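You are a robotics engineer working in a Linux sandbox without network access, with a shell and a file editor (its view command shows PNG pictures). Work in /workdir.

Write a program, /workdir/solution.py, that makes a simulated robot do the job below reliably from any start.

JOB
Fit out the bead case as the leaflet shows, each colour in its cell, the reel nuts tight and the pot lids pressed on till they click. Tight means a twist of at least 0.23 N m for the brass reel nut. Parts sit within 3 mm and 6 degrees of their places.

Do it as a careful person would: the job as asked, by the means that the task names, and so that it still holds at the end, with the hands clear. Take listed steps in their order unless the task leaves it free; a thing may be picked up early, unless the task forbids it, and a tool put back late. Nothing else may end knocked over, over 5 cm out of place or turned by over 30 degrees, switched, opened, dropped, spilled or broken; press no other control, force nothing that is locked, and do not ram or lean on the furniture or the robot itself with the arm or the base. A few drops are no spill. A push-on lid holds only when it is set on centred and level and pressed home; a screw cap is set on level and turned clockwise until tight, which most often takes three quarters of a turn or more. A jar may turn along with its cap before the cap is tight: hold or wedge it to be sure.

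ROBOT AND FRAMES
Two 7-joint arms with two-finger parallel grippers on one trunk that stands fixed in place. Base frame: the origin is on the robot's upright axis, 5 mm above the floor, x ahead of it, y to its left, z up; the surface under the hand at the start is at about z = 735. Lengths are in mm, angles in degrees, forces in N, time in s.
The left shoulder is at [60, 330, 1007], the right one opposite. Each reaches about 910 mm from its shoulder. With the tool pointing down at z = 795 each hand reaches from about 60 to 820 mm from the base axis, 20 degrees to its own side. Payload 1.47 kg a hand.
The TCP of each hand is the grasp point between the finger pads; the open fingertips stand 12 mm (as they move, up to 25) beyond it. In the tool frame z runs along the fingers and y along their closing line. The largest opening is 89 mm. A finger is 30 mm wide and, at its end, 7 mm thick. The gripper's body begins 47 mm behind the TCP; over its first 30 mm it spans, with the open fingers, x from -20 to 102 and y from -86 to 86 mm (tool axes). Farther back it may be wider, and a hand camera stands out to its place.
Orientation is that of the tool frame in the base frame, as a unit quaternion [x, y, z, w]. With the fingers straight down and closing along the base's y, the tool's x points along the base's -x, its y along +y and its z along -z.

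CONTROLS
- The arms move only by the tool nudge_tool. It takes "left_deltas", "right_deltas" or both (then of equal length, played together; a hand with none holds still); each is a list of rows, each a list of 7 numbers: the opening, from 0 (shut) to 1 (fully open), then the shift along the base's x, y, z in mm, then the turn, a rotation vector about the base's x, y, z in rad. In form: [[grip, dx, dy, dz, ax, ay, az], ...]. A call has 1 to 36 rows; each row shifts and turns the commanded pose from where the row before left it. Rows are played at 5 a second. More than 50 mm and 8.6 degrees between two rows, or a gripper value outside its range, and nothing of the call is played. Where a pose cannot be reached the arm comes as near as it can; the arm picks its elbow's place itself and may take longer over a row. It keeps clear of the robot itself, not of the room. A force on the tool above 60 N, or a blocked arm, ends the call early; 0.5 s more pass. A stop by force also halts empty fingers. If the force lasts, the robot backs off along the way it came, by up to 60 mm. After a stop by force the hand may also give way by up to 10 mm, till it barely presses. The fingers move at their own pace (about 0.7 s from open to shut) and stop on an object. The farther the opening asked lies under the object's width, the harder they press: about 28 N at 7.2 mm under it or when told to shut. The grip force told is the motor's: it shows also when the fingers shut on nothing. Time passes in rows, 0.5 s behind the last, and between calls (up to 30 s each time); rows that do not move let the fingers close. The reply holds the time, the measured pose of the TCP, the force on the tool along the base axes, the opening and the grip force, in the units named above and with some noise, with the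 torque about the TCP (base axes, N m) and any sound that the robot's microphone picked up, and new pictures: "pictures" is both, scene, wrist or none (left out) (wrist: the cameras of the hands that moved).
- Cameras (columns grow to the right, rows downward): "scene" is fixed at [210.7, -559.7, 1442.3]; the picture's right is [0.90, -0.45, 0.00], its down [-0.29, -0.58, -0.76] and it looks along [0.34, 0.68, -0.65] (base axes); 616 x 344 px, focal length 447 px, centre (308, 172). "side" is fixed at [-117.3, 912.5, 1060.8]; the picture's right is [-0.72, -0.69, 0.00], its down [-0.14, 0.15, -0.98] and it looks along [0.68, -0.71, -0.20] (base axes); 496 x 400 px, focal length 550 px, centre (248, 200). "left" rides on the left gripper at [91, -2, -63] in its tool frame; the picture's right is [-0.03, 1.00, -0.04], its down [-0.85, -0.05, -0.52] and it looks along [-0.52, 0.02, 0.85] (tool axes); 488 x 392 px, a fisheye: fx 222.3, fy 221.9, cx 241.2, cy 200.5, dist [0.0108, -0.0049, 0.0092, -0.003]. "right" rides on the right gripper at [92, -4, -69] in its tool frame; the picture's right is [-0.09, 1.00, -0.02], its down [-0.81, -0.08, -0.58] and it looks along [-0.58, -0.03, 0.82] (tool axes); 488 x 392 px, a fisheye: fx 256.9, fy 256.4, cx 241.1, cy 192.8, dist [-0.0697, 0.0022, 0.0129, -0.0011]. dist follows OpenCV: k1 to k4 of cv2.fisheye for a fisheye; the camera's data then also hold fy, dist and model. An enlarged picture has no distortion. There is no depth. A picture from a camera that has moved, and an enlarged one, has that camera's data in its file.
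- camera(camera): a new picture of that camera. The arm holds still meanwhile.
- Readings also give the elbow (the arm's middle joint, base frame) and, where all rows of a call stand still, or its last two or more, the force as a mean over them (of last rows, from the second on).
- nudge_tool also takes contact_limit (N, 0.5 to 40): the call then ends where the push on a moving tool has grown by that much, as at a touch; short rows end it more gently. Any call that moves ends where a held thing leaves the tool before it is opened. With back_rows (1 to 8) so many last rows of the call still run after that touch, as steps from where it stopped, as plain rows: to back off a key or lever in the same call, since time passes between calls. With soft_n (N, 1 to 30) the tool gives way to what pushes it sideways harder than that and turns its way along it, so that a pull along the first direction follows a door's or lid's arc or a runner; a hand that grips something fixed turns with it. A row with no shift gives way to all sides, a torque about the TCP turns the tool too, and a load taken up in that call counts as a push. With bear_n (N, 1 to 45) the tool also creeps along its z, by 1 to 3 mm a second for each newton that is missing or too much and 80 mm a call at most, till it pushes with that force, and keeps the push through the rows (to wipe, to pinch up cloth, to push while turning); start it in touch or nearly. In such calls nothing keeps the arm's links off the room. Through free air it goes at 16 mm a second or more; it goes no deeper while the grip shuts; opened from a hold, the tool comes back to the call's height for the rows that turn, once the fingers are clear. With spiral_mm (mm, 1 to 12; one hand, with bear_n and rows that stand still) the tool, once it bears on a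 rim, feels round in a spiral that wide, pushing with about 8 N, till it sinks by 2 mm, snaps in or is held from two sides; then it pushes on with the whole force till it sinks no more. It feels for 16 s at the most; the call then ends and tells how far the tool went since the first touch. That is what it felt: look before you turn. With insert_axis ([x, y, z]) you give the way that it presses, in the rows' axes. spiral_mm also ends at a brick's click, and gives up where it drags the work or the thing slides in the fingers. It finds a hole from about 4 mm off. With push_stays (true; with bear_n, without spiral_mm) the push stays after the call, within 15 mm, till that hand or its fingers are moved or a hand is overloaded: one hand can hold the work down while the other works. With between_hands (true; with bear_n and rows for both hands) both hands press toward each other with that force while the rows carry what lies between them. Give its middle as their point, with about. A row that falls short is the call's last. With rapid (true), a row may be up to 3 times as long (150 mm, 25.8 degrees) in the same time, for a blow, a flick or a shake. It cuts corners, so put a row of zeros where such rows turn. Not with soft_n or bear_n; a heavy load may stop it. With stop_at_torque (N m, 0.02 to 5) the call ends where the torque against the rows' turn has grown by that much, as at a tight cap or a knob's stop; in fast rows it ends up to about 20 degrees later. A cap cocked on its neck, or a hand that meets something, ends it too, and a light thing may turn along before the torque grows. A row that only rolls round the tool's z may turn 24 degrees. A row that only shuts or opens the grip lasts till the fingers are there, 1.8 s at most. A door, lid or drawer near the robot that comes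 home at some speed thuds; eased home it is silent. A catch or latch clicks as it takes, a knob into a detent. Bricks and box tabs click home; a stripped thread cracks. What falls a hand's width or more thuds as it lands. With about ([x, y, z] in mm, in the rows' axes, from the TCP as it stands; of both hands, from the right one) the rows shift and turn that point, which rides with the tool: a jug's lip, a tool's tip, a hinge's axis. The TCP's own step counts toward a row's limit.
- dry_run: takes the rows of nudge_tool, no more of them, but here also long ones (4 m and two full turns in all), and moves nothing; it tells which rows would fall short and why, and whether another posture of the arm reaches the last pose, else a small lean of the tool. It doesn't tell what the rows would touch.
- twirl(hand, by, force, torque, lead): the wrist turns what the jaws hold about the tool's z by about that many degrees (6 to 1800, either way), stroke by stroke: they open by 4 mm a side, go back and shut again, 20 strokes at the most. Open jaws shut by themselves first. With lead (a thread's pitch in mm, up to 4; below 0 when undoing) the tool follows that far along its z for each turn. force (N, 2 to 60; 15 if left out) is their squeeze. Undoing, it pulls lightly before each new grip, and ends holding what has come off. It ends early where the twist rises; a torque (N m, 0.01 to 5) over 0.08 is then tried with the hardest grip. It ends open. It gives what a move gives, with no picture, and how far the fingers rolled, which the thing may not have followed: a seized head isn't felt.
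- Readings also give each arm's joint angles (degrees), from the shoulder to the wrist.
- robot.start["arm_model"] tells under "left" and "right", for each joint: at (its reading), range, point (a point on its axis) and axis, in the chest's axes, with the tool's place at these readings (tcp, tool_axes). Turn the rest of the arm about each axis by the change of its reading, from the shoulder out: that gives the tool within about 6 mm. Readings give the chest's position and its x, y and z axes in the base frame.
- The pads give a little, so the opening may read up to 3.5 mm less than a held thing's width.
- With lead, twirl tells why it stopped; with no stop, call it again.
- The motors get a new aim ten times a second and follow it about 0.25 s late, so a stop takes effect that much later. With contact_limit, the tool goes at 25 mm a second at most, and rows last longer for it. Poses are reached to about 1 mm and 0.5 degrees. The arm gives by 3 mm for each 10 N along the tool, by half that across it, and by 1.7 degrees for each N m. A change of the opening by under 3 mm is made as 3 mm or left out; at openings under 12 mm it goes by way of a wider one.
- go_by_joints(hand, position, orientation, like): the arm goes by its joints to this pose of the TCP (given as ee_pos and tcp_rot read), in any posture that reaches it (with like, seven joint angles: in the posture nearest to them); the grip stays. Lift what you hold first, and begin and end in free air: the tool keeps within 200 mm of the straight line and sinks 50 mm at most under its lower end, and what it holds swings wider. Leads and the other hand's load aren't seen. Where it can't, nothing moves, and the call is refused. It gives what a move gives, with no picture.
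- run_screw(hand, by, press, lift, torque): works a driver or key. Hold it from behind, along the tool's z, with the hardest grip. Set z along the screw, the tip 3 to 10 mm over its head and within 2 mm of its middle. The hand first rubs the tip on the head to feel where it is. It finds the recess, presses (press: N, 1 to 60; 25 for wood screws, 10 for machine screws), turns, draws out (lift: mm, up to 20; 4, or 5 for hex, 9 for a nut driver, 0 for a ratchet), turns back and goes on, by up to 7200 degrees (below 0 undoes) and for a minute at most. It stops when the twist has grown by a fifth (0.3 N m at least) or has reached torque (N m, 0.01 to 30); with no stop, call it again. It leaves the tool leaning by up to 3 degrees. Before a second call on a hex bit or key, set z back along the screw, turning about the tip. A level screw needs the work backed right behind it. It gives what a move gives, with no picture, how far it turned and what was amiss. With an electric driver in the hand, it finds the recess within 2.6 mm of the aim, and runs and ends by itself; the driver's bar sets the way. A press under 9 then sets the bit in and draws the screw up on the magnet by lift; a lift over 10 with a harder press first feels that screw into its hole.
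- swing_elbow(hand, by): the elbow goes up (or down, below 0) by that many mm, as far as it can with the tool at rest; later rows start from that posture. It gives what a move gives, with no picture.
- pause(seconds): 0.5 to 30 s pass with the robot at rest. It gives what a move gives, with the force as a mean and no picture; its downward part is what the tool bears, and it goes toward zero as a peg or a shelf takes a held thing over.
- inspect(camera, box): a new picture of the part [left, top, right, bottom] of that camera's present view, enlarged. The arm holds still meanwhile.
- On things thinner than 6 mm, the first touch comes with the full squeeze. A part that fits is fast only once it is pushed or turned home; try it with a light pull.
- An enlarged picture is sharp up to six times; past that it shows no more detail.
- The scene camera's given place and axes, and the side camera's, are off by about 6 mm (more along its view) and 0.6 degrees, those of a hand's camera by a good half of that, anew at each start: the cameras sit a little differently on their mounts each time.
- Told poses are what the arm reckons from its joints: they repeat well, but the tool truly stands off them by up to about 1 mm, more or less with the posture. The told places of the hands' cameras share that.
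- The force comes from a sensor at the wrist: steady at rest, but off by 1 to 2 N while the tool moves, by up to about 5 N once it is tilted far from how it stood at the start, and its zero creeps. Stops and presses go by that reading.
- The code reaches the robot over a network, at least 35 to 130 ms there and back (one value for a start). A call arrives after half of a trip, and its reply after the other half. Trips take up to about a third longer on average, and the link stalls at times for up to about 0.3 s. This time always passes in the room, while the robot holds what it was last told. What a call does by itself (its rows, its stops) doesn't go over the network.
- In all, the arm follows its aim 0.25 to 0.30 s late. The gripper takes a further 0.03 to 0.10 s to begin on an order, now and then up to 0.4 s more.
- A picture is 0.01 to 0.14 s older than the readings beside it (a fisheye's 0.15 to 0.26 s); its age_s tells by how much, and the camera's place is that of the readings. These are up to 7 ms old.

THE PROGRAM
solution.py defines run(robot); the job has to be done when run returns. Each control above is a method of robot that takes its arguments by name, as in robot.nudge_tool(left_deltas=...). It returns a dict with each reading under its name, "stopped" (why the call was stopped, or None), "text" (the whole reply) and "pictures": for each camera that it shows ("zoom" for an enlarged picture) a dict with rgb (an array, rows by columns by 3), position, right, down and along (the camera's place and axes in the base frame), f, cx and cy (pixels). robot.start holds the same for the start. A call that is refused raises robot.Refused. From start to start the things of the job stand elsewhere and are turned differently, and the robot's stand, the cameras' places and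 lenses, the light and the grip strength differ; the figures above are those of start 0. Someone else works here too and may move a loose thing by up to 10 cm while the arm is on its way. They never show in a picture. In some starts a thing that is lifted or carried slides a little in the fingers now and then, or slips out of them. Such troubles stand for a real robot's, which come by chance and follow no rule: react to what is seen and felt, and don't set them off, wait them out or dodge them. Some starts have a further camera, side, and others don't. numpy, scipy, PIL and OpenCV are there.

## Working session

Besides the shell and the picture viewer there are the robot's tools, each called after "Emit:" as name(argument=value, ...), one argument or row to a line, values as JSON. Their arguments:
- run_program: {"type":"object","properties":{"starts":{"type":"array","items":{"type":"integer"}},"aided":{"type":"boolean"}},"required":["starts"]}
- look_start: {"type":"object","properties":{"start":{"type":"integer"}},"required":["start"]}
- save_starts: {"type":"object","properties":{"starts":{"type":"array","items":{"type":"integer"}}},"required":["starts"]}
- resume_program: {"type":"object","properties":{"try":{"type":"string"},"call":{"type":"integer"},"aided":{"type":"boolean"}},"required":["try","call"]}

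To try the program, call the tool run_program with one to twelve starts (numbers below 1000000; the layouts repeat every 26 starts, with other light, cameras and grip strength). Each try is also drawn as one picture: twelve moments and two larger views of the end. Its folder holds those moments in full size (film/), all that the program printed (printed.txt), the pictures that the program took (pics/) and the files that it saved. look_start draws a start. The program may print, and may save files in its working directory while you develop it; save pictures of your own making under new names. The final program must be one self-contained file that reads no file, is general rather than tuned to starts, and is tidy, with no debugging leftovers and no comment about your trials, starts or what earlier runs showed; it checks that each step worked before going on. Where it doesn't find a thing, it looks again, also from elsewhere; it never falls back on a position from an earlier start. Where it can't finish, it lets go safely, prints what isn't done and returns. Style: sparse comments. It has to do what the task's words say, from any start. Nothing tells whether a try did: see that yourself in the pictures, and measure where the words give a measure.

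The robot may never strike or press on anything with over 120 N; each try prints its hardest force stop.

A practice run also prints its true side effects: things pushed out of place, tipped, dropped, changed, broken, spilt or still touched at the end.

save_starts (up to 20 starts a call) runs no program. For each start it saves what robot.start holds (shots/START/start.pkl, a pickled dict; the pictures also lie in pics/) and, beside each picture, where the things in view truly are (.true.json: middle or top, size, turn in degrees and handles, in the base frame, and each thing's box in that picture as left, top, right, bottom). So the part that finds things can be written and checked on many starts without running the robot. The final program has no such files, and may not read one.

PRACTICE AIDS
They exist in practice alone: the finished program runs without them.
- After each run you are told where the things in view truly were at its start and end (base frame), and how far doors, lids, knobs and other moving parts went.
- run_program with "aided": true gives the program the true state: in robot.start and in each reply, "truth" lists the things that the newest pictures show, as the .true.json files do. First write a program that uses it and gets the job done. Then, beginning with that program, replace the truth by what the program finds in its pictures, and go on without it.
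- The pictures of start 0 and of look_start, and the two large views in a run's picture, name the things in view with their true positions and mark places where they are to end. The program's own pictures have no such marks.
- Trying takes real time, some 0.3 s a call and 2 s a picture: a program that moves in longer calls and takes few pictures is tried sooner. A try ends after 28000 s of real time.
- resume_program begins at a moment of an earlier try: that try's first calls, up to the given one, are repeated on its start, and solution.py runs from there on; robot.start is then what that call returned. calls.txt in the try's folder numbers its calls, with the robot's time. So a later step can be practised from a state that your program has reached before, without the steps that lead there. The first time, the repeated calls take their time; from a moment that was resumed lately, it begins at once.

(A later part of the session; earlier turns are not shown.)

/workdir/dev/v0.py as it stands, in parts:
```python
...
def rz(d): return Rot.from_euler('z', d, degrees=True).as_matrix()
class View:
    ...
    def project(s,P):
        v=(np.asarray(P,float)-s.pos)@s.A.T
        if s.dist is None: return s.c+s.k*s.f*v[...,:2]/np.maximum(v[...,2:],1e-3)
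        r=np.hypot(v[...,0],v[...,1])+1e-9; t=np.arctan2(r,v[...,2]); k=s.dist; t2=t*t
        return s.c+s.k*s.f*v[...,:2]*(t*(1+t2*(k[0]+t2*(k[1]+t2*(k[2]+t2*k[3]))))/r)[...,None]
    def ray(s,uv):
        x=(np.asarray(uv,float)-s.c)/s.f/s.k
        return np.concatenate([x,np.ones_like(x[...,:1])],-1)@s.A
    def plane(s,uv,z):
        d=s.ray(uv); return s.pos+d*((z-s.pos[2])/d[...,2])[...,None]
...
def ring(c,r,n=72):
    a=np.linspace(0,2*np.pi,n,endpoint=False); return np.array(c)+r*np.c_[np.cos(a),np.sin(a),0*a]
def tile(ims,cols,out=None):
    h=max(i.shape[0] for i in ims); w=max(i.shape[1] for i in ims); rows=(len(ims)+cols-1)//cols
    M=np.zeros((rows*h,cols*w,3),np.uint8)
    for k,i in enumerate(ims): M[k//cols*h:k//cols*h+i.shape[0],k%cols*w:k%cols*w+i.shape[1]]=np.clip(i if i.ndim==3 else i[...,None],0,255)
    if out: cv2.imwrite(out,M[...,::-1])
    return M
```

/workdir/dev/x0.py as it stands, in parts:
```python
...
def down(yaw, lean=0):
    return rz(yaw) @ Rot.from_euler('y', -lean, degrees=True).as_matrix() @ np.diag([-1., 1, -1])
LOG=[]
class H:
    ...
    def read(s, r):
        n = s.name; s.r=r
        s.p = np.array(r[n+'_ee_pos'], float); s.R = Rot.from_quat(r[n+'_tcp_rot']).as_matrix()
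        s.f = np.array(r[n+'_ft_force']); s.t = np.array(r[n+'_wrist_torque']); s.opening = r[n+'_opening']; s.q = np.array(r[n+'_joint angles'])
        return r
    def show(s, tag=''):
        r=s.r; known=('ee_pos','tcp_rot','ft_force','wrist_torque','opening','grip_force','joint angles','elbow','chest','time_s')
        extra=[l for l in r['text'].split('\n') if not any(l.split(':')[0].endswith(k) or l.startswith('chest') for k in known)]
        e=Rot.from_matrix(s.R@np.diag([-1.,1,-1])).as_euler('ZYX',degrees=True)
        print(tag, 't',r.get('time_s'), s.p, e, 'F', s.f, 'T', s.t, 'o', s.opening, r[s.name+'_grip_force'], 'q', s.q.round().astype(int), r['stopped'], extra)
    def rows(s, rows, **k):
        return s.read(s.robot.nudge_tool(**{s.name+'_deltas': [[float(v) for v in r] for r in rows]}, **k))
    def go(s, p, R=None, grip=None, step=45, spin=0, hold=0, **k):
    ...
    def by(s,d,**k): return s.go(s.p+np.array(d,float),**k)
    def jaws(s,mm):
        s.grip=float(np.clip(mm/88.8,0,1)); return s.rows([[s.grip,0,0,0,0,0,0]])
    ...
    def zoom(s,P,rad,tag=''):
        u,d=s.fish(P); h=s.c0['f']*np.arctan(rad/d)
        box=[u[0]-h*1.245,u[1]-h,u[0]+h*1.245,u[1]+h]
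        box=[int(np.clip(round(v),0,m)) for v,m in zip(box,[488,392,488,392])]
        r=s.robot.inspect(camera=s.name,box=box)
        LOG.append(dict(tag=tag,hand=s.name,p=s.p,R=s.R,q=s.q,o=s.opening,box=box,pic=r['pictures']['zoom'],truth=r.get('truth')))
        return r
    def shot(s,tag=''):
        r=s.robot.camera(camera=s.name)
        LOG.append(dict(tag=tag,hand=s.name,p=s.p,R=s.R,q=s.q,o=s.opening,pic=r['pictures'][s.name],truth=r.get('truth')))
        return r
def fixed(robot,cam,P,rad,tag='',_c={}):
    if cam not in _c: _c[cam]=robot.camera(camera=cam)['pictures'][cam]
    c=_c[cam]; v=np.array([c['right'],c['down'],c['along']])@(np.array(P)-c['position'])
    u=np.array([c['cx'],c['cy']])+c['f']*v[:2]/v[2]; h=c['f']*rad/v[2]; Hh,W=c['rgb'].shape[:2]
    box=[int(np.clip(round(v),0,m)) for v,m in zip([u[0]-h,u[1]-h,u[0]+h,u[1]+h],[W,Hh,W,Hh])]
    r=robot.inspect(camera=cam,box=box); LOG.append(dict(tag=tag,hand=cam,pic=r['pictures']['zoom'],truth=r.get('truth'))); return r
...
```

View /workdir/tmp/a.png

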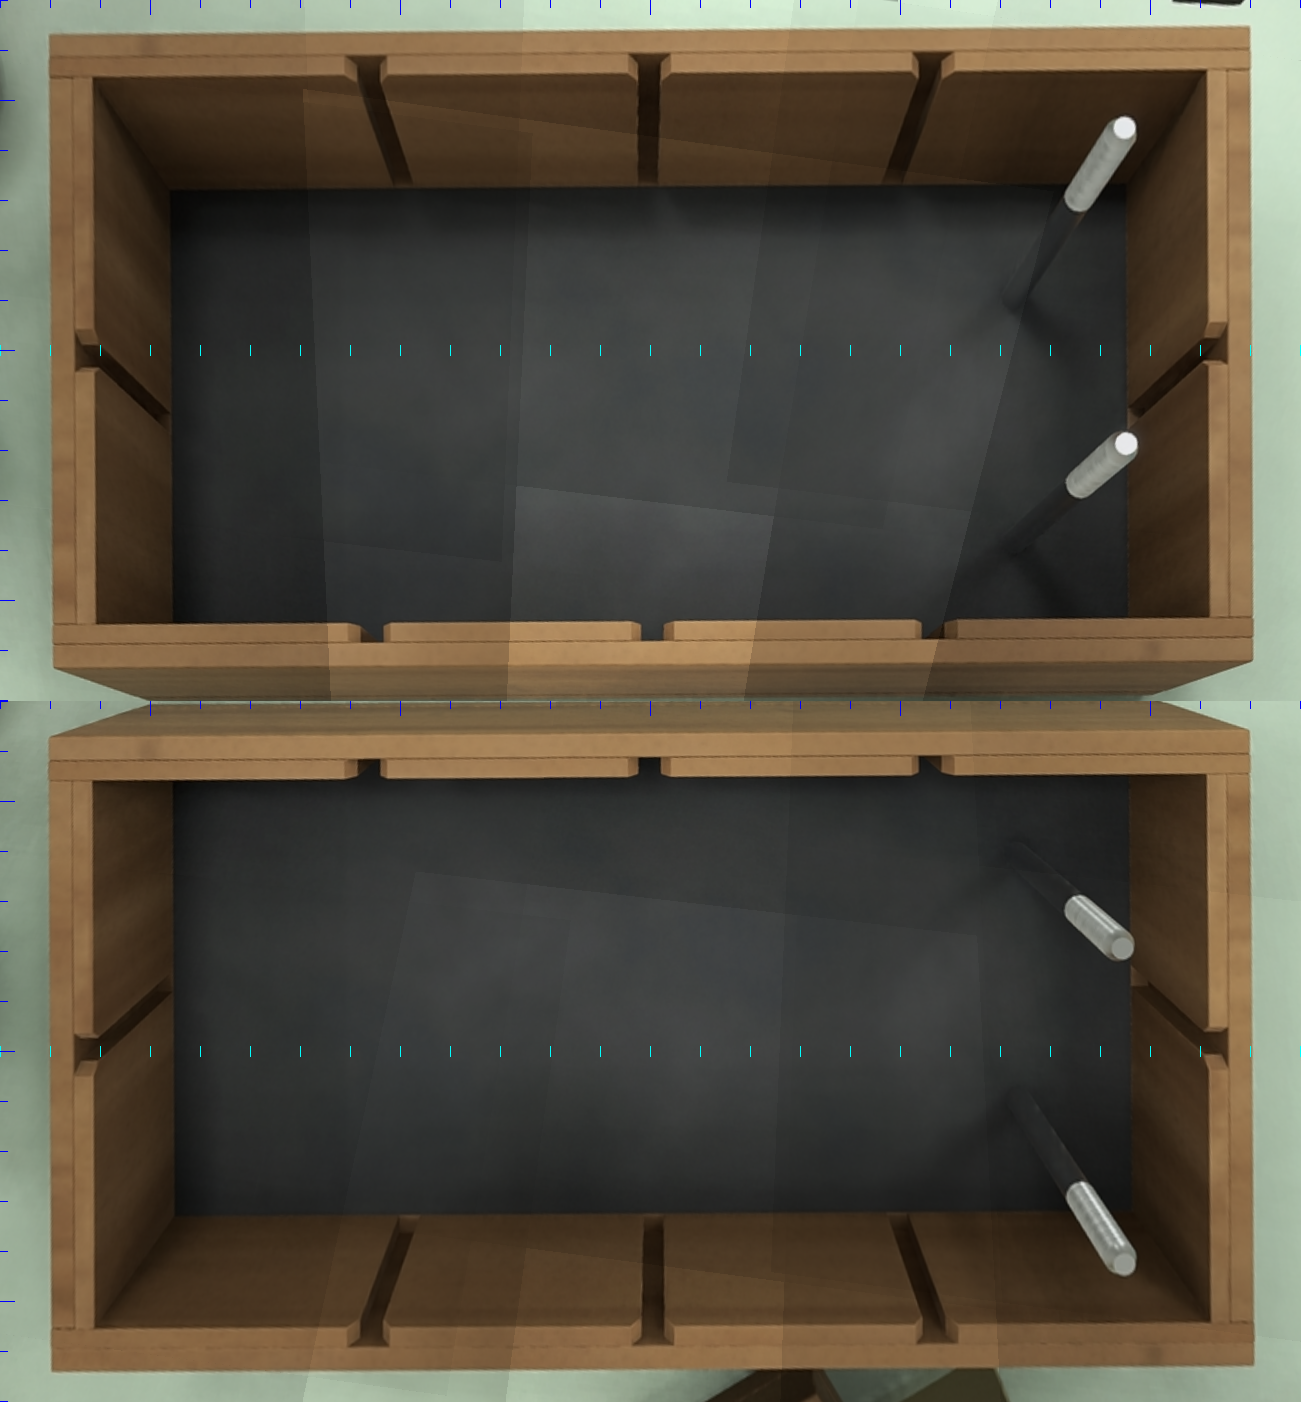

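```bash
cd /workdir; cat > dev/e3.py <<'E'
def main(robot):
    R=H(robot,'right'); L=H(robot,'left')
    P=np.array([438,-78,768.5])
    # low, nearly level views
    L.go([400,440,850],down(0,0),hold=0)
    L.go([385,440,880],down(0,-45),hold=3); L.show()
    L.go([385,440,900],down(0,0),hold=3); L.show()
    R.go([330,-50,900],down(0,0)); R.go([400,-20,775],down(0,15),hold=3); R.show()
    R.shot()
    R.zoom([520,-80,763],36,'pot'); R.zoom([438,-78,752],34,'reel'); R.zoom([644,-83,755],62,'short')
    R.go([400,-20,900],down(0,0))
    R.go([640,-60,900],down(-70,0)); R.go([635,-60,815],down(-70,0),hold=3); R.show()
    R.zoom([644,-83,755],70,'short'); R.zoom([644,-83,750],20,'short'); R.zoom([644+50,-83+18,750],24,'short')
    R.go([640,-60,900],down(-70,0)); R.go([600,50,900],down(20,0)); R.go([600,50,815],down(20,0),hold=3); R.show()
    u=rz(-56)[:,0]
    for a,r in ((0,40),(-100,26),(100,26),(0,18)): R.zoom(np.array([662,92,755])+a*u,r,'long')
    R.go([600,50,900],down(0,0)); R.go([300,100,900],down(0,0)); R.go([290,180,800],down(0,0),hold=3); R.shot()
    R.zoom([295,170,740],25,'nut'); R.zoom([345,80,740],40,'lid')
    R.go([340,150,800],down(-90,0),hold=3); R.zoom([295,170,740],25,'nut'); R.zoom([345,80,740],40,'lid')
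    fixed(robot,'side',[409,526,762],32,'pot'); fixed(robot,'side',[338,338,741],28,'lid'); fixed(robot,'side',[480,188,770],28,'post')
E
cat dev/x0.py dev/e3.py > solution.py
cat > dev/a3.py <<'E'
import sys; sys.path.insert(0,'dev')
from v0 import *
run='005_start26'; fix=np.load(f'tmp/fix_{run}.npy')
L=[l for l in pickle.load(open(f'runs/{run}/log.pkl','rb')) if l['tag']=='case']
V=[View(l['pic'],fix) for l in L]; R=rz(93); C=np.array([513,104,771.])
def tri(a,b):
    A=np.zeros((3,3));B=np.zeros(3)
    for v,(x,y) in ((V[6],a),(V[18],(b[0],b[1]-701))):
        p=C+R@[x/5-130,70-y/5,0]; d=p-v.pos; d/=np.linalg.norm(d); M=np.eye(3)-np.outer(d,d); A+=M;B+=M@v.pos
    P=np.linalg.solve(A,B); return R.T@(P-C)+[0,0,771]
print('tips',tri((1124,128),(1122,948)),tri((1126,443),(1124,1264)))
print('thread end',tri((1078,197),(1078,909)))
print('floor',tri((171,190),(174,783)),tri((1127,184),(1130,775)))
print('foot',tri((1014,298),(1018,853)))
for v,(x,y),yy in ((V[6],(650,187),54.9),(V[18],(650,1214-701),-54.6)):
    p=C+R@[x/5-130,70-y/5,0]; c=R.T@(v.pos-C); q=R.T@(p-C); t=(yy+.5-c[1])/(q[1]-c[1]); print('floor z',771+c[2]+t*(q[2]-c[2]))
E
python3 dev/a3.py
```

```text
tips [ 84.82  29.11 789.11] [ 85.11 -27.48 789.25]
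thread end [ 84.7   29.19 772.85]
floor [-106.53   47.8   750.54] [107.08  49.51 750.16]
foot [ 85.25  29.19 742.21]
floor z 741.691505607487
floor z 743.1292987679101
```

Emit:
run_program(
  starts=[26],
)

```text
start 26: the program ran to its end; ended at 31 s after 36 calls; force stops 0; side effects: none; picture: runs/006_start26/film.png
truly, at the start (base frame, mm): oak bead case middle [513.0, 104.0, 762.0], turned 93.0 degrees; long divider middle [662.0, 92.0, 755.0], turned -56.0 degrees; short divider middle [644.0, -83.0, 755.0], turned -160.0 degrees; short divider middle [658.0, -121.0, 755.0], turned -160.0 degrees; short divider middle [672.0, -160.0, 755.0], turned -160.0 degrees; orange bead pot middle [438.0, 343.0, 762.0], turned -26.0 degrees; green bead pot middle [520.0, -80.0, 762.0], turned 6.0 degrees; yellow bead pot middle [409.0, 526.0, 762.0], turned 175.0 degrees; blue bead pot middle [537.0, 514.0, 762.0], turned -178.0 degrees; purple bead pot middle [706.0, 487.0, 762.0], turned -169.0 degrees; red bead pot middle [655.0, 261.0, 762.0], turned -27.0 degrees; pink cord reel middle [438.0, -78.0, 752.0], turned 13.0 degrees; teal cord reel middle [585.0, 356.0, 752.0], turned -131.0 degrees; white pot lid middle [652.0, 389.0, 741.0], turned 96.0 degrees; white pot lid middle [338.0, 338.0, 741.0], turned -37.0 degrees; white pot lid middle [516.0, 432.0, 741.0], turned 85.0 degrees
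truly, at the end (base frame, mm): oak bead case middle [513.0, 104.0, 762.0], turned 93.0 degrees; long divider middle [662.0, 92.0, 755.0], turned -56.0 degrees; short divider middle [644.0, -83.0, 755.0], turned -160.0 degrees; short divider middle [658.0, -121.0, 755.0], turned -160.0 degrees; short divider middle [672.0, -160.0, 755.0], turned -160.0 degrees; orange bead pot middle [438.0, 343.0, 762.0], turned -26.0 degrees; green bead pot middle [520.0, -80.0, 762.0], turned 6.0 degrees; yellow bead pot middle [409.0, 526.0, 762.0], turned 175.0 degrees; blue bead pot middle [537.0, 514.0, 762.0], turned -178.0 degrees; purple bead pot middle [706.0, 487.0, 762.0], turned -169.0 degrees; red bead pot middle [655.0, 261.0, 762.0], turned -27.0 degrees; pink cord reel middle [438.0, -78.0, 752.0], turned 13.0 degrees; teal cord reel middle [585.0, 356.0, 752.0], turned -131.0 degrees; white pot lid middle [652.0, 389.0, 741.0], turned 96.0 degrees; white pot lid middle [338.0, 338.0, 741.0], turned -37.0 degrees; white pot lid middle [516.0, 432.0, 741.0], turned 85.0 degrees
 t 4.2 [385.7 440.1 879.4] [ 0.1  45.28  0.54] F [ 0.1 -0.2  0.1] T [ 0.02 -0.01 -0.02] o 88.7 0.1 q [-30  20  19 110 -13  96 176] None ['left_mean force: [0.01, 0.15, 0.27]', 'right_mean force: [-0.09, -0.04, 0.01]', "left joints allow a turn about the tool's z of: [360.0, 0.0]"]
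 t 6.5 [384.9 440.4 900.4] [-0.11 -0.11 -0.23] F [ 0.1  0.1 -0.1] T [-0.01  0.01  0.01] o 88.7 0.0 q [-33 -20  14 148   6  52 156] None ['left_mean force: [0.12, -0.07, -0.05]', 'right_mean force: [0.04, -0.13, -0.04]', "left joints allow a turn about the tool's z of: [360.0, -20.0]"]
 t 9.9 [399.9 -19.5 774.7] [  0.35 -14.93  -0.05] F [ 0.2 -0.5 -0.4] T [0.09 0.01 0.01] o 88.7 0.0 q [  44   14   -1  139  -32   19 -107] None ['left_mean force: [0.09, 0.11, 0.11]', 'right_mean force: [0.25, -0.09, -0.65]', "right joints allow a turn about the tool's z of: [350.0, -80.0]"]
 t 15.2 [634.9 -60.9 814.7] [-70.05   0.23   0.12] F [-0.2 -0.1  0.1] T [ 0.01 -0.03  0.  ] o 88.7 0.0 q [ 29  41  -6  84   5  55 -88] None ['left_mean force: [0.23, 0.16, -0.1]', 'right_mean force: [0.11, -0.09, -0.08]', "right joints allow a turn about the tool's z of: [290.0, -110.0]"]
 t 21.1 [600.2  49.9 814.7] [20.28  0.23  0.04] F [ 0.  -0.2 -0.1] T [0.03 0.01 0.  ] o 88.7 0.1 q [  29   48    9   73   -8   60 -161] None ['left_mean force: [0.22, 0.06, -0.06]', 'right_mean force: [0.21, -0.03, -0.08]', "right joints allow a turn about the tool's z of: [360.0, -20.0]"]
```

```bash
cd /workdir; python3 - <<'E'
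import sys; sys.path.insert(0,'dev')
from v0 import *
L=pickle.load(open('runs/006_start26/log.pkl','rb'))
tile([l['pic']['rgb'] for l in L if l['tag']][:16],4,'tmp/a.png')
E
```

```text
(no output)
```

View /workdir/tmp/a.png

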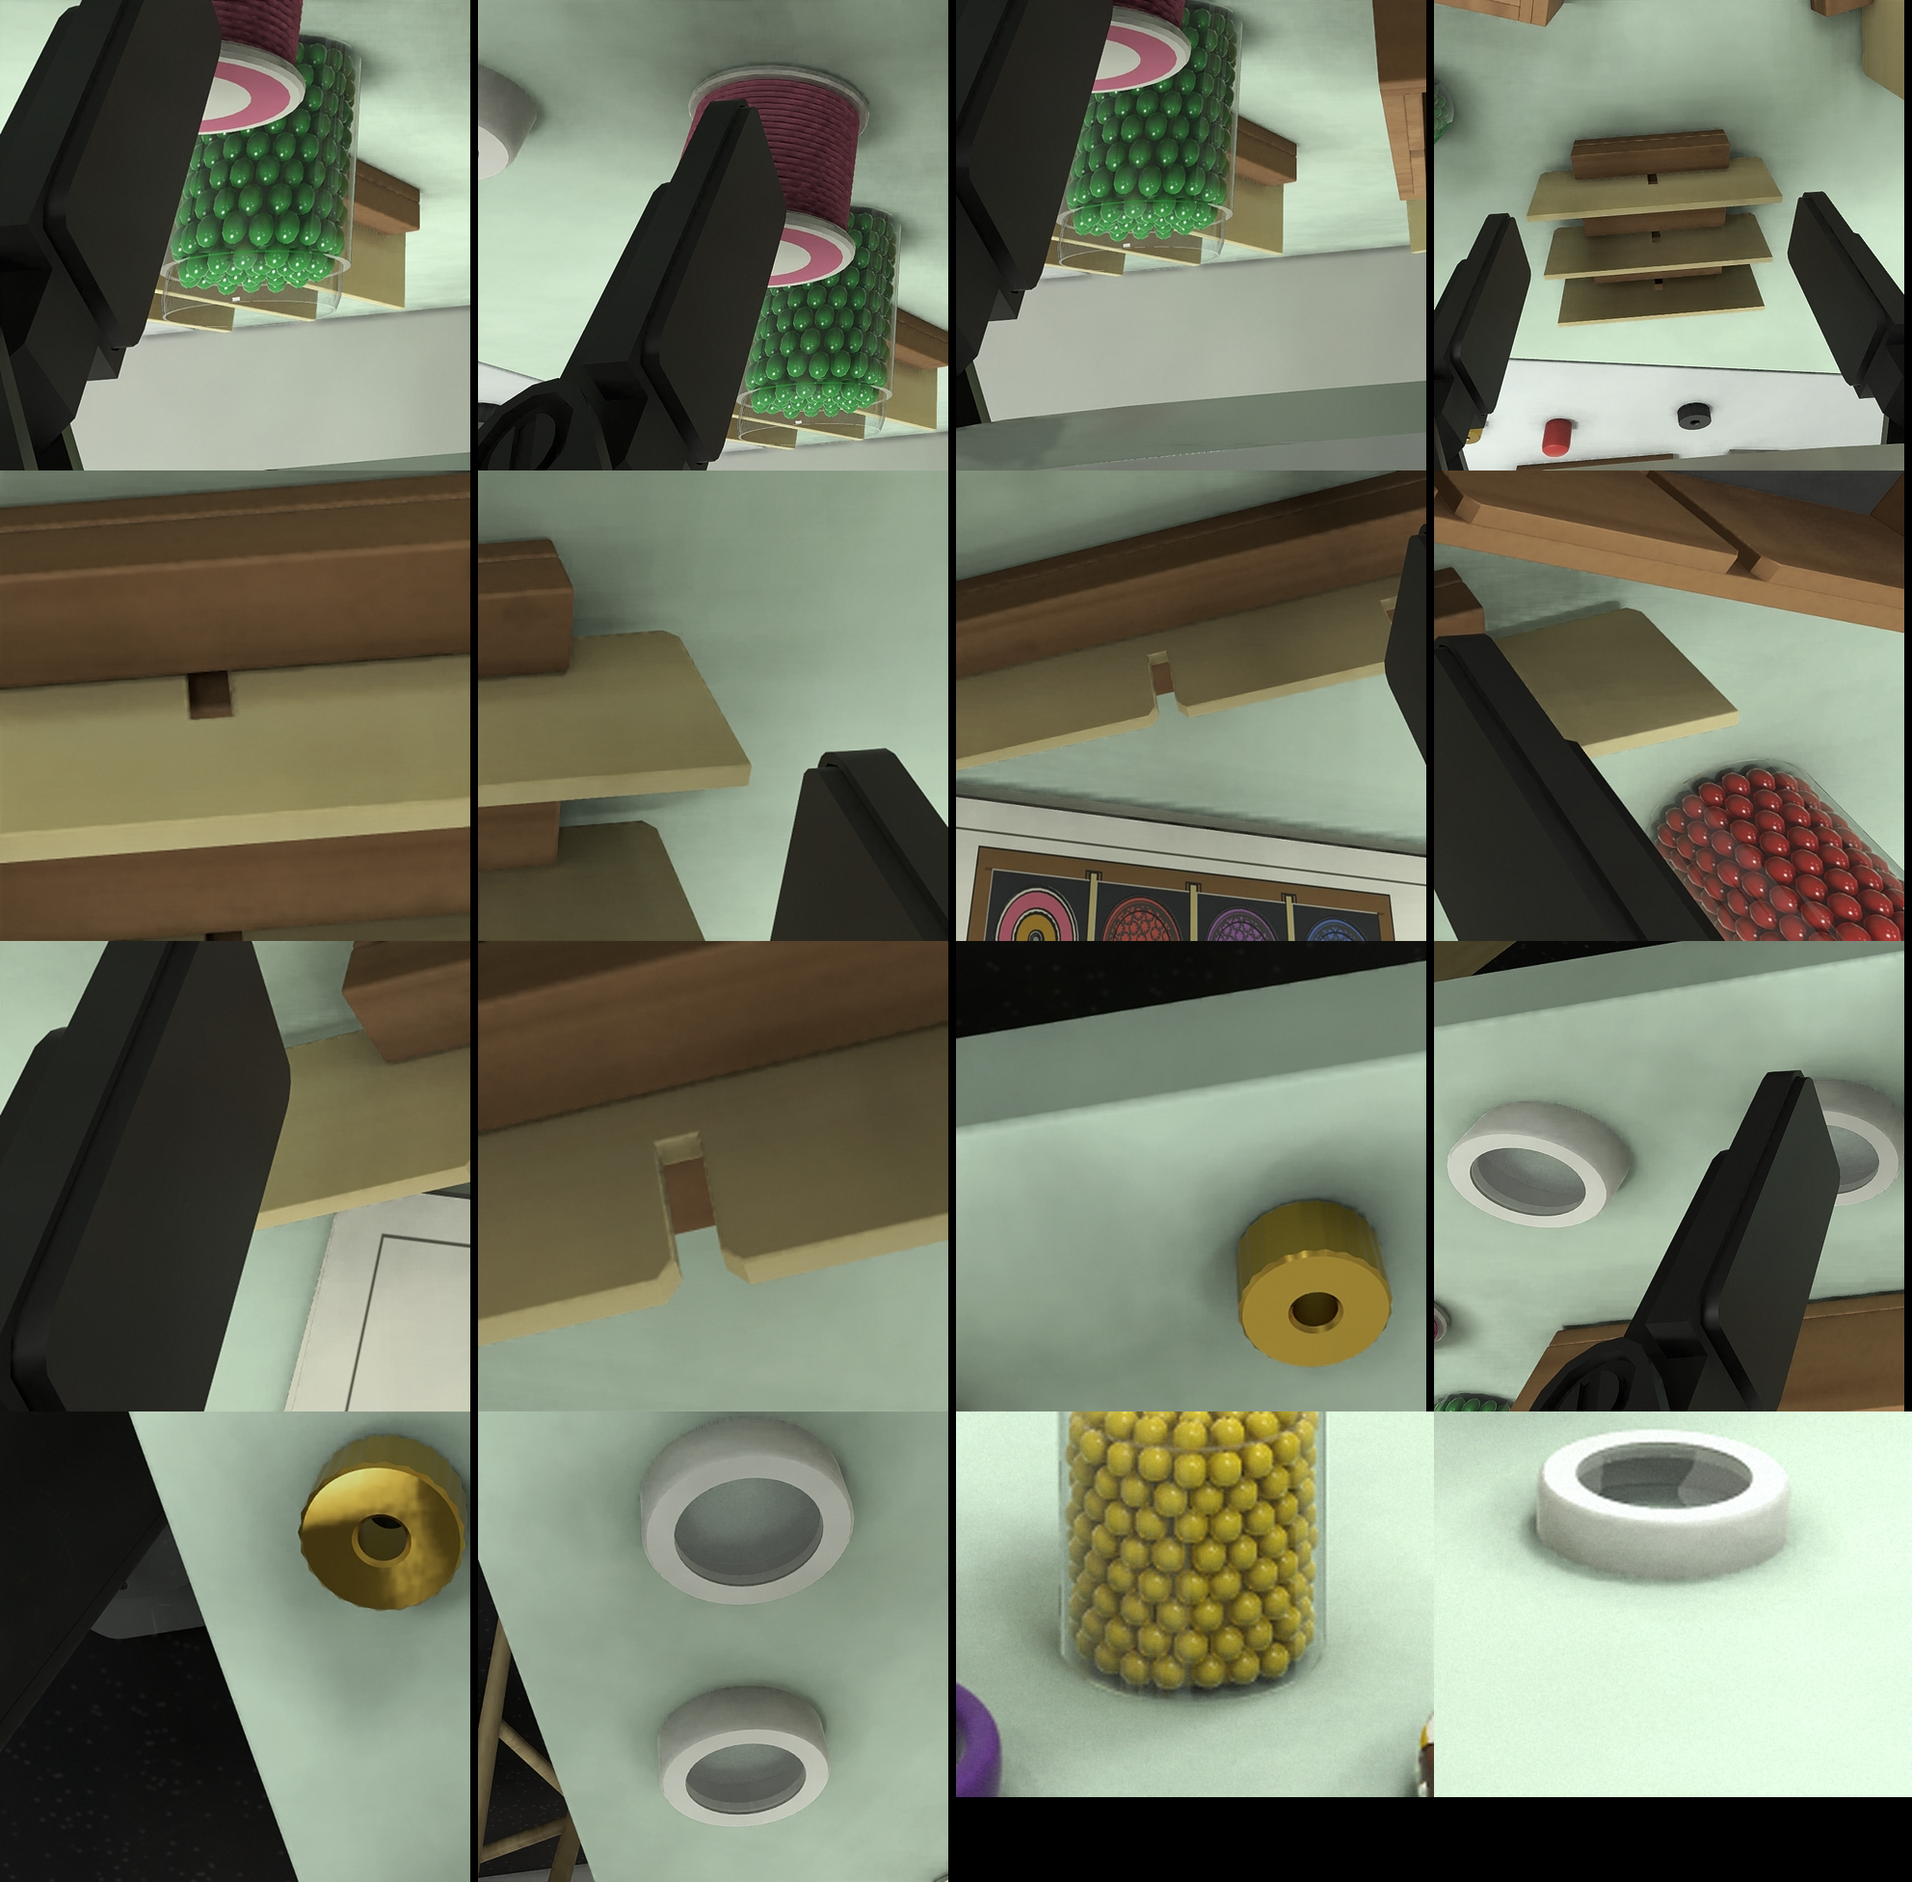

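```bash
cd /workdir; cat > dev/a4.py <<'E'
import sys; sys.path.insert(0,'dev')
from v0 import *
fix=np.load(f'tmp/fix_005_start26.npy')
L=[l for l in pickle.load(open('runs/006_start26/log.pkl','rb')) if l['tag']]
V=[View(l['pic'],fix) for l in L]
k=1984/1935
def px(x,y):
    x*=k;y*=k; i=int(y//488)*4+int(x//496); return V[i],np.array([x%496,y%488])
def tri(*pts):
    A=np.zeros((3,3));B=np.zeros(3)
    for p in pts:
        v,u=px(*p); d=v.ray(u); d/=np.linalg.norm(d); M=np.eye(3)-np.outer(d,d); A+=M;B+=M@v.pos
    return np.linalg.solve(A,B)
def pl(p,z): v,u=px(*p); return v.plane(u,z)
def wall(p,c,n): v,u=px(*p); d=v.ray(u); return v.pos+d*((c-v.pos)@n)/(d@n)
def cyl(p,c,r):
    v,u=px(*p); d=v.ray(u); o=(v.pos-c)[:2]; t=min(np.roots([d[:2]@d[:2],2*o@d[:2],o@o-r*r]).real); return (v.pos+d*t)[2]
N=tri((1331,1328),(386,1556)); print('nut',N,[np.linalg.norm(pl(p,N[2])-N).round(2) for p in [(1255,1325),(1408,1320),(1328,1382),(1304,1328),(1358,1326),(1308,1324),(1354,1324),(303,1555),(385,1629)]], 'foot',cyl((1325,1214),N,10.3))
C=tri((757,1550),(1559,1191)) ; C2=tri((752,1798),(1559,1191)); print('lid',C,C2)
for c,ps in ((pl((757,1550),745.9),[(683,1552),(833,1545),(650,1550),(863,1535),(755,1605),(760,1495),(760,1480),(752,1622)]),):
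    P=np.array([pl(p,745.9) for p in ps]); c=(P[4]+P[5])/2; print(c,np.linalg.norm(P-c,axis=1),cyl((760,1435),c,22.8))
D=np.array([662,92,755.]);u=rz(-56)[:,0];n=rz(-56)[:,1]
top=pl((1180,1316-600),769.6); 
T=np.array([pl(p,769.6) for p in [(484,1335),(484,1361),(958,1233),(958,1258),(665,1296),(753,1275)]]); print('long top',(T-D)@n,(T-D)@u)
c=T[0]; print('slot',[(round((wall(p,c,n)-D)@u,2),round(wall(p,c,n)[2],2)) for p in [(663,1153),(707,1145),(682,1268),(731,1260),(1655,617),(1640,614),(1662,620),(1758,718)]])
D=np.array([644,-83,755.]);u=rz(20)[:,0];n=rz(20)[:,1]
T=np.array([pl(p,769.6) for p in [(0,845),(0,873),(759,773),(757,794)]]); print('short top',(T-D)@n,(T-D)@u); c=T[0]
print('slot',[(round((wall(p,c,n)-D)@u,2),round(wall(p,c,n)[2],2)) for p in [(192,728),(236,726),(100,690),(672,638),(686,646),(577,680)]])
for z in (749,750,751): print(z,[((pl(p,z)-D)@np.array([u,n]).T).round(1) for p in [(577,680),(580,598),(0,580),(0,695)]])
# pot
L=[l for l in pickle.load(open('runs/005_start26/log.pkl','rb')) if l['tag']=='pot']
ims=[]
for i in (2,7,12,11,17,10):
    v=View(L[i]['pic'],fix); im=v.rgb.astype(np.uint8).copy()
    for r,z in ((22,735.3),(22,779.5),(20.8,788)):
        for p in v.project(ring([520,-80,z],r,24)): cv2.circle(im,tuple(p.round().astype(int)),1,(255,0,0),-1)
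    ims.append(im[30:-30,30:-30])
tile(ims,3,'tmp/a.png')
E
python3 dev/a4.py
```

```text
nut [317.38 187.84 746.97] [np.float64(11.11), np.float64(10.76), np.float64(10.83), np.float64(4.11), np.float64(3.61), np.float64(3.61), np.float64(3.05), np.float64(11.04), np.float64(10.87)] foot 734.9599365235691
lid [361.88  39.87 722.12] [356.51  22.55 746.38]
[357.03 109.28 745.9 ] [15.83 16.09 22.83 22.51 16.12 16.12 20.13 21.59] 735.51160688706
long top [-1.62  2.27 -0.63  3.04 -1.25 -1.36] [ 22.04  23.16 -25.3  -24.71   3.72  -5.14]
slot [(np.float64(1.52), np.float64(754.53)), (np.float64(-3.2), np.float64(754.8)), (np.float64(1.56), np.float64(767.44)), (np.float64(-3.34), np.float64(767.77)), (np.float64(-114.53), np.float64(742.29)), (np.float64(-112.43), np.float64(740.61)), (np.float64(-115.23), np.float64(743.46)), (np.float64(-115.26), np.float64(769.73))]
short top [ 2.03 -1.7   2.86 -0.9 ] [-22.01 -22.38  57.68  57.91]
slot [(np.float64(-2.41), np.float64(755.35)), (np.float64(2.26), np.float64(755.51)), (np.float64(-12.19), np.float64(748.43)), (np.float64(56.51), np.float64(740.01)), (np.float64(57.95), np.float64(742.13)), (np.float64(39.37), np.float64(748.1))]
749 [array([39.1,  2.8]), array([38.6, 17.7]), array([-21.6,  18.3]), array([-23.1,   2.8])]
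750 [array([38.7,  3.7]), array([38.3, 18.5]), array([-21.4,  19. ]), array([-22.9,   3.7])]
751 [array([38.4,  4.6]), array([37.9, 19.2]), array([-21.3,  19.8]), array([-22.8,   4.6])]
```

View /workdir/tmp/a.png

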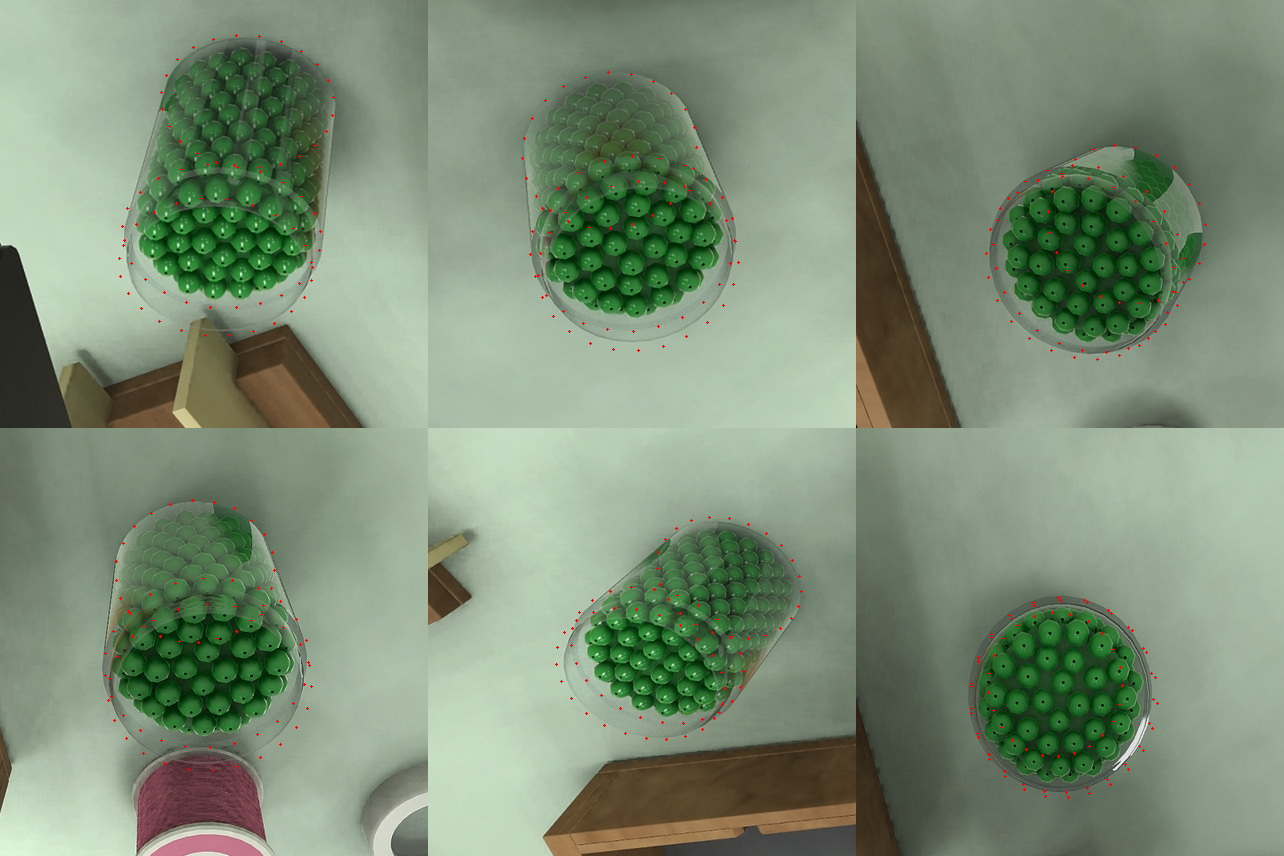

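```bash
cd /workdir; python3 - <<'E'
s=open('dev/x0.py').read()
s=s.replace("""        e=Rot.from_matrix(s.R@np.diag""","""        extra=[l[:260] for l in extra if 'allow a turn' not in l and 'mean force' not in l and not l.startswith('stopped in row')]
        e=Rot.from_matrix(s.R@np.diag""").replace("'q', s.q.round().astype(int), r['stopped'], extra)","'q7', int(s.q[6]), (r['stopped'] or '')[:70], extra)")
open('dev/x0.py','w').write(s)
E
cat > dev/e4.py <<'E'
def exact(h,p,R=None,**k):
    h.go(p,R,hold=2,**k)
    if np.linalg.norm(h.p-p)>.3: h.go(p,R,hold=2)
def rest(h,tag=''):
    h.rows([[h.grip,0,0,0,0,0,0]]*2); h.show(tag)
C=np.array([512.54,104.23,735.3]); Rc=rz(93.37); Z=np.array([0,0,1.])
def main(robot):
    R=H(robot,'right'); L=H(robot,'left')
    for yaw,os_ in ((51,(89,)),(141,(89,50,4))):
        L.go([420,470,1000],down(yaw),hold=2); L.show()
        for o in os_:
            L.jaws(o); fixed(robot,'side',L.p+[0,0,70 if yaw==51 else 30],150 if yaw==51 else 90,'hand'); LOG[-1].update(p=L.p,R=L.R)
    # long divider, left hand
    D=np.array([662.3,92.9,769.6]); L.jaws(24)
    L.go(D+60*Z,down(123.7)); exact(L,D+(25-13)*Z,down(123.7),step=20); L.show('at'); L.jaws(0); L.show('grip')
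    L.by([0,0,70],step=15,hold=2); L.show('up'); L.shot('long')
    T=C+36.4*Z
    L.go(T+80*Z,down(93.37)); exact(L,T+(12+33)*Z,down(93.37),step=15); L.show('above'); L.shot('long')
    L.by([0,0,-36],step=3,contact_limit=4); L.show('down'); rest(L)
    L.by([0,0,-5],step=1,contact_limit=15); L.show('down'); rest(L)
    L.jaws(14); L.show('open'); L.by([0,0,100],hold=2); L.shot('long'); L.go([420,470,1000])
    # short dividers
    for D,x in (([643.7,-82.4,769.6],56.7),([657.8,-121,769.6],0),([671.9,-159.6,769.6],-56.7)):
        R.jaws(20); G=np.array(D)-28*rz(20.3)[:,0]
        R.go(G+100*Z,down(20.3)); exact(R,G+12*Z,down(20.3),step=20); R.jaws(0); R.show('grip'); R.by([0,0,80],step=15,hold=2); R.show('up')
        T=C+Rc@[x,28,36.4]
        R.go(T+90*Z,down(3.37)); exact(R,T+45*Z,down(3.37),step=15); R.show('above')
        if x>0: R.shot('short')
        R.by([0,0,-36],step=3,contact_limit=4); R.show('down'); 
        R.by([0,0,-5],step=1,contact_limit=15); R.show('down'); rest(R)
        R.jaws(13); R.show('open'); R.by([0,0,100],hold=2)
    R.shot('short')
    # reel
    P=np.array([437.8,-77.2,768.6]); R.jaws(62); R.go(P+100*Z,down(0)); exact(R,P+(23.8-9)*Z,down(0),step=20); R.jaws(0); R.show('grip reel'); R.by([0,0,90],step=20,hold=2); R.show('up')
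    T=C+Rc@[85,28.35,53.9]
    R.go(T+80*Z,down(0)); exact(R,T+(33.3+14.8+3)*Z,down(0),step=15); R.show('above'); R.zoom(R.p-30*Z,45,'reel')
    R.by([0,0,-43],step=3,contact_limit=3); R.show('down'); R.jaws(54); R.show('open'); R.by([0,0,60],hold=2); R.zoom(T,45,'reel')
    # nut
    P=np.array([317.4,187.8,747.2]); R.jaws(40); R.go(P+110*Z,down(0)); exact(R,P+(25.3-9)*Z,down(0),step=20); R.jaws(0); R.show('grip nut'); R.by([0,0,90],step=20,hold=2); R.show('up')
    R.go(T+60*Z,down(0)); exact(R,T+(12+16.3+3)*Z,down(0),step=15); R.show('above'); R.zoom(R.p-25*Z,25,'nut')
    R.by([0,0,-20],step=1.5,contact_limit=3); R.show('down'); rest(R); R.zoom(R.p-25*Z,25,'nut')
    for i in range(3):
        R.read(robot.twirl(hand='right',by=720,lead=1.0,force=20,torque=0.3)); R.show('twirl'); R.zoom(T,35,'nut')
        print([t for t in R.r['truth'] if 'case' in t['name'] or 'nut' in t['name']] if 'truth' in R.r else '')
E
cat dev/x0.py dev/e4.py > solution.py
cat > dev/sh.py <<'E'
import sys,glob; sys.path.insert(0,'/workdir/dev')
from v0 import *
run=sorted(glob.glob('/workdir/runs/*'))[-1] if sys.argv[1]=='-' else '/workdir/runs/'+sys.argv[1]
L=[l for l in pickle.load(open(run+'/log.pkl','rb')) if l['tag'] and l['tag']!='hand']
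sc=float(sys.argv[3])
tile([cv2.resize(l['pic']['rgb'],None,fx=sc,fy=sc,interpolation=cv2.INTER_AREA) for l in L],int(sys.argv[2]),'/workdir/tmp/a.png')
E
```

```text
(no output)
```

Emit:
run_program(
  starts=[26],
  aided=true,
)

```text
start 26: the program ran to its end; ended at 132 s after 108 calls; force stops 0; side effects: none; picture: runs/007_start26/film.png
truly, at the start (base frame, mm): oak bead case middle [513.0, 104.0, 762.0], turned 93.0 degrees; long divider middle [662.0, 92.0, 755.0], turned -56.0 degrees; short divider middle [644.0, -83.0, 755.0], turned -160.0 degrees; short divider middle [658.0, -121.0, 755.0], turned -160.0 degrees; short divider middle [672.0, -160.0, 755.0], turned -160.0 degrees; orange bead pot middle [438.0, 343.0, 762.0], turned -26.0 degrees; green bead pot middle [520.0, -80.0, 762.0], turned 6.0 degrees; yellow bead pot middle [409.0, 526.0, 762.0], turned 175.0 degrees; blue bead pot middle [537.0, 514.0, 762.0], turned -178.0 degrees; purple bead pot middle [706.0, 487.0, 762.0], turned -169.0 degrees; red bead pot middle [655.0, 261.0, 762.0], turned -27.0 degrees; pink cord reel middle [438.0, -78.0, 752.0], turned 13.0 degrees; teal cord reel middle [585.0, 356.0, 752.0], turned -131.0 degrees; white pot lid middle [652.0, 389.0, 741.0], turned 96.0 degrees; white pot lid middle [338.0, 338.0, 741.0], turned -37.0 degrees; white pot lid middle [516.0, 432.0, 741.0], turned 85.0 degrees
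truly, at the end (base frame, mm): oak bead case middle [513.0, 104.0, 762.0], turned 93.0 degrees; long divider middle [662.0, 92.0, 755.0], turned -56.0 degrees; short divider middle [509.0, 161.0, 757.0], turned -177.0 degrees; short divider middle [512.0, 104.0, 757.0], turned -177.0 degrees; short divider middle [516.0, 47.0, 757.0], turned -177.0 degrees; orange bead pot middle [438.0, 343.0, 762.0], turned -26.0 degrees; green bead pot middle [520.0, -80.0, 762.0], turned 6.0 degrees; yellow bead pot middle [409.0, 526.0, 762.0], turned 175.0 degrees; blue bead pot middle [537.0, 514.0, 762.0], turned -178.0 degrees; purple bead pot middle [706.0, 487.0, 762.0], turned -169.0 degrees; red bead pot middle [655.0, 261.0, 762.0], turned -27.0 degrees; pink cord reel middle [478.0, 134.0, 759.0], turned 38.0 degrees; teal cord reel middle [585.0, 356.0, 752.0], turned -131.0 degrees; white pot lid middle [652.0, 389.0, 741.0], turned 96.0 degrees; white pot lid middle [338.0, 338.0, 741.0], turned -37.0 degrees; white pot lid middle [516.0, 432.0, 741.0], turned 85.0 degrees
]
above t 107.3 [472.9 145.2 869.7] [ 0.34 -0.11 -0.34] F [ 0.  -0.1  0. ] T [-0.01 -0.01  0.  ] o 42.8 27.3 q7 -119  ['right hand out of reach, approached as far as the arm can: row 1 (row 1: the arm would meet the other arm; short by 26.0 mm and 0.0 degrees)']
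down t 111.0 [473.4 145.  825. ] [ 0.34 -0.11 -0.34] F [-0.3 -0.2 -0.1] T [ 0.02 -0.04  0.01] o 42.8 27.7 q7 -118  []
open t 111.9 [473.5 145.1 826.3] [ 0.34 -0.11 -0.34] F [ 0.  -0.2  0. ] T [0.03 0.   0.01] o 53.6 0.1 q7 -118  []
grip nut t 117.6 [473.  145.1 869.5] [ 0.34 -0.11 -0.34] F [-0.2  0.   0.1] T [ 0.   -0.03  0.  ] o 0.0 22.3 q7 -119  []
up t 118.3 [473.  145.1 869.5] [ 0.34 -0.11 -0.34] F [-0.1 -0.1  0. ] T [ 0.01 -0.02  0.  ] o 0.0 22.3 q7 -119  ['right hand out of reach, approached as far as the arm can: row 1 (row 1: the arm would meet the other arm; short by 18.0 mm and 0.0 degrees)']
above t 120.7 [473.  145.1 869.5] [ 0.34 -0.11 -0.34] F [-0.1  0.   0. ] T [-0.01 -0.01  0.  ] o 0.0 22.4 q7 -119  ['right hand out of reach, approached as far as the arm can: row 1 (row 1: the arm would meet the other arm; short by 33.0 mm and 0.0 degrees)']
down t 124.1 [472.8 145.3 850.1] [ 0.34 -0.11 -0.34] F [ 0.  -0.1  0.4] T [0.01 0.01 0.01] o 0.0 22.7 q7 -118  []
 t 125.1 [472.7 145.2 850.1] [ 0.34 -0.11 -0.34] F [ 0.  -0.1  0.3] T [0.02 0.   0.  ] o 0.0 22.9 q7 -118  []
twirl t 127.2 [472.7 145.2 850.1] [ 0.34 -0.11 -0.34] F [-0.1 -0.1  0.4] T [ 0.02 -0.02  0.  ] o 0.0 22.7 q7 -118 the jaws are shut, and hold nothing ['fingers rolled: 0.0', 'strokes: 0', 'stopped: the jaws are shut, and hold nothing']
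[{'name': 'oak bead case', 'centre': [513.0, 104.0, 762.0], 'size': [240.0, 127.0, 54.0], 'yaw': 93.0, 'tilt': 0, 'foot_top_z': [735.0, 789.0]}]
twirl t 129.3 [472.7 145.2 850.1] [ 0.34 -0.11 -0.34] F [-0.1 -0.1  0.3] T [ 0.02 -0.01  0.  ] o 0.0 22.7 q7 -118 the jaws are shut, and hold nothing ['fingers rolled: 0.0', 'strokes: 0', 'stopped: the jaws are shut, and hold nothing']
[{'name': 'oak bead case', 'centre': [513.0, 104.0, 762.0], 'size': [240.0, 127.0, 54.0], 'yaw': 93.0, 'tilt': 0, 'foot_top_z': [735.0, 789.0]}]
twirl t 131.4 [472.7 145.2 850.1] [ 0.34 -0.11 -0.34] F [-0.2 -0.1  0.4] T [ 0.01 -0.04  0.01] o 0.0 23.0 q7 -118 the jaws are shut, and hold nothing ['fingers rolled: 0.0', 'strokes: 0', 'stopped: the jaws are shut, and hold nothing']
[{'name': 'oak bead case', 'centre': [513.0, 104.0, 762.0], 'size': [240.0, 127.0, 54.0], 'yaw': 93.0, 'tilt': 0, 'foot_top_z': [735.0, 789.0]}]
```

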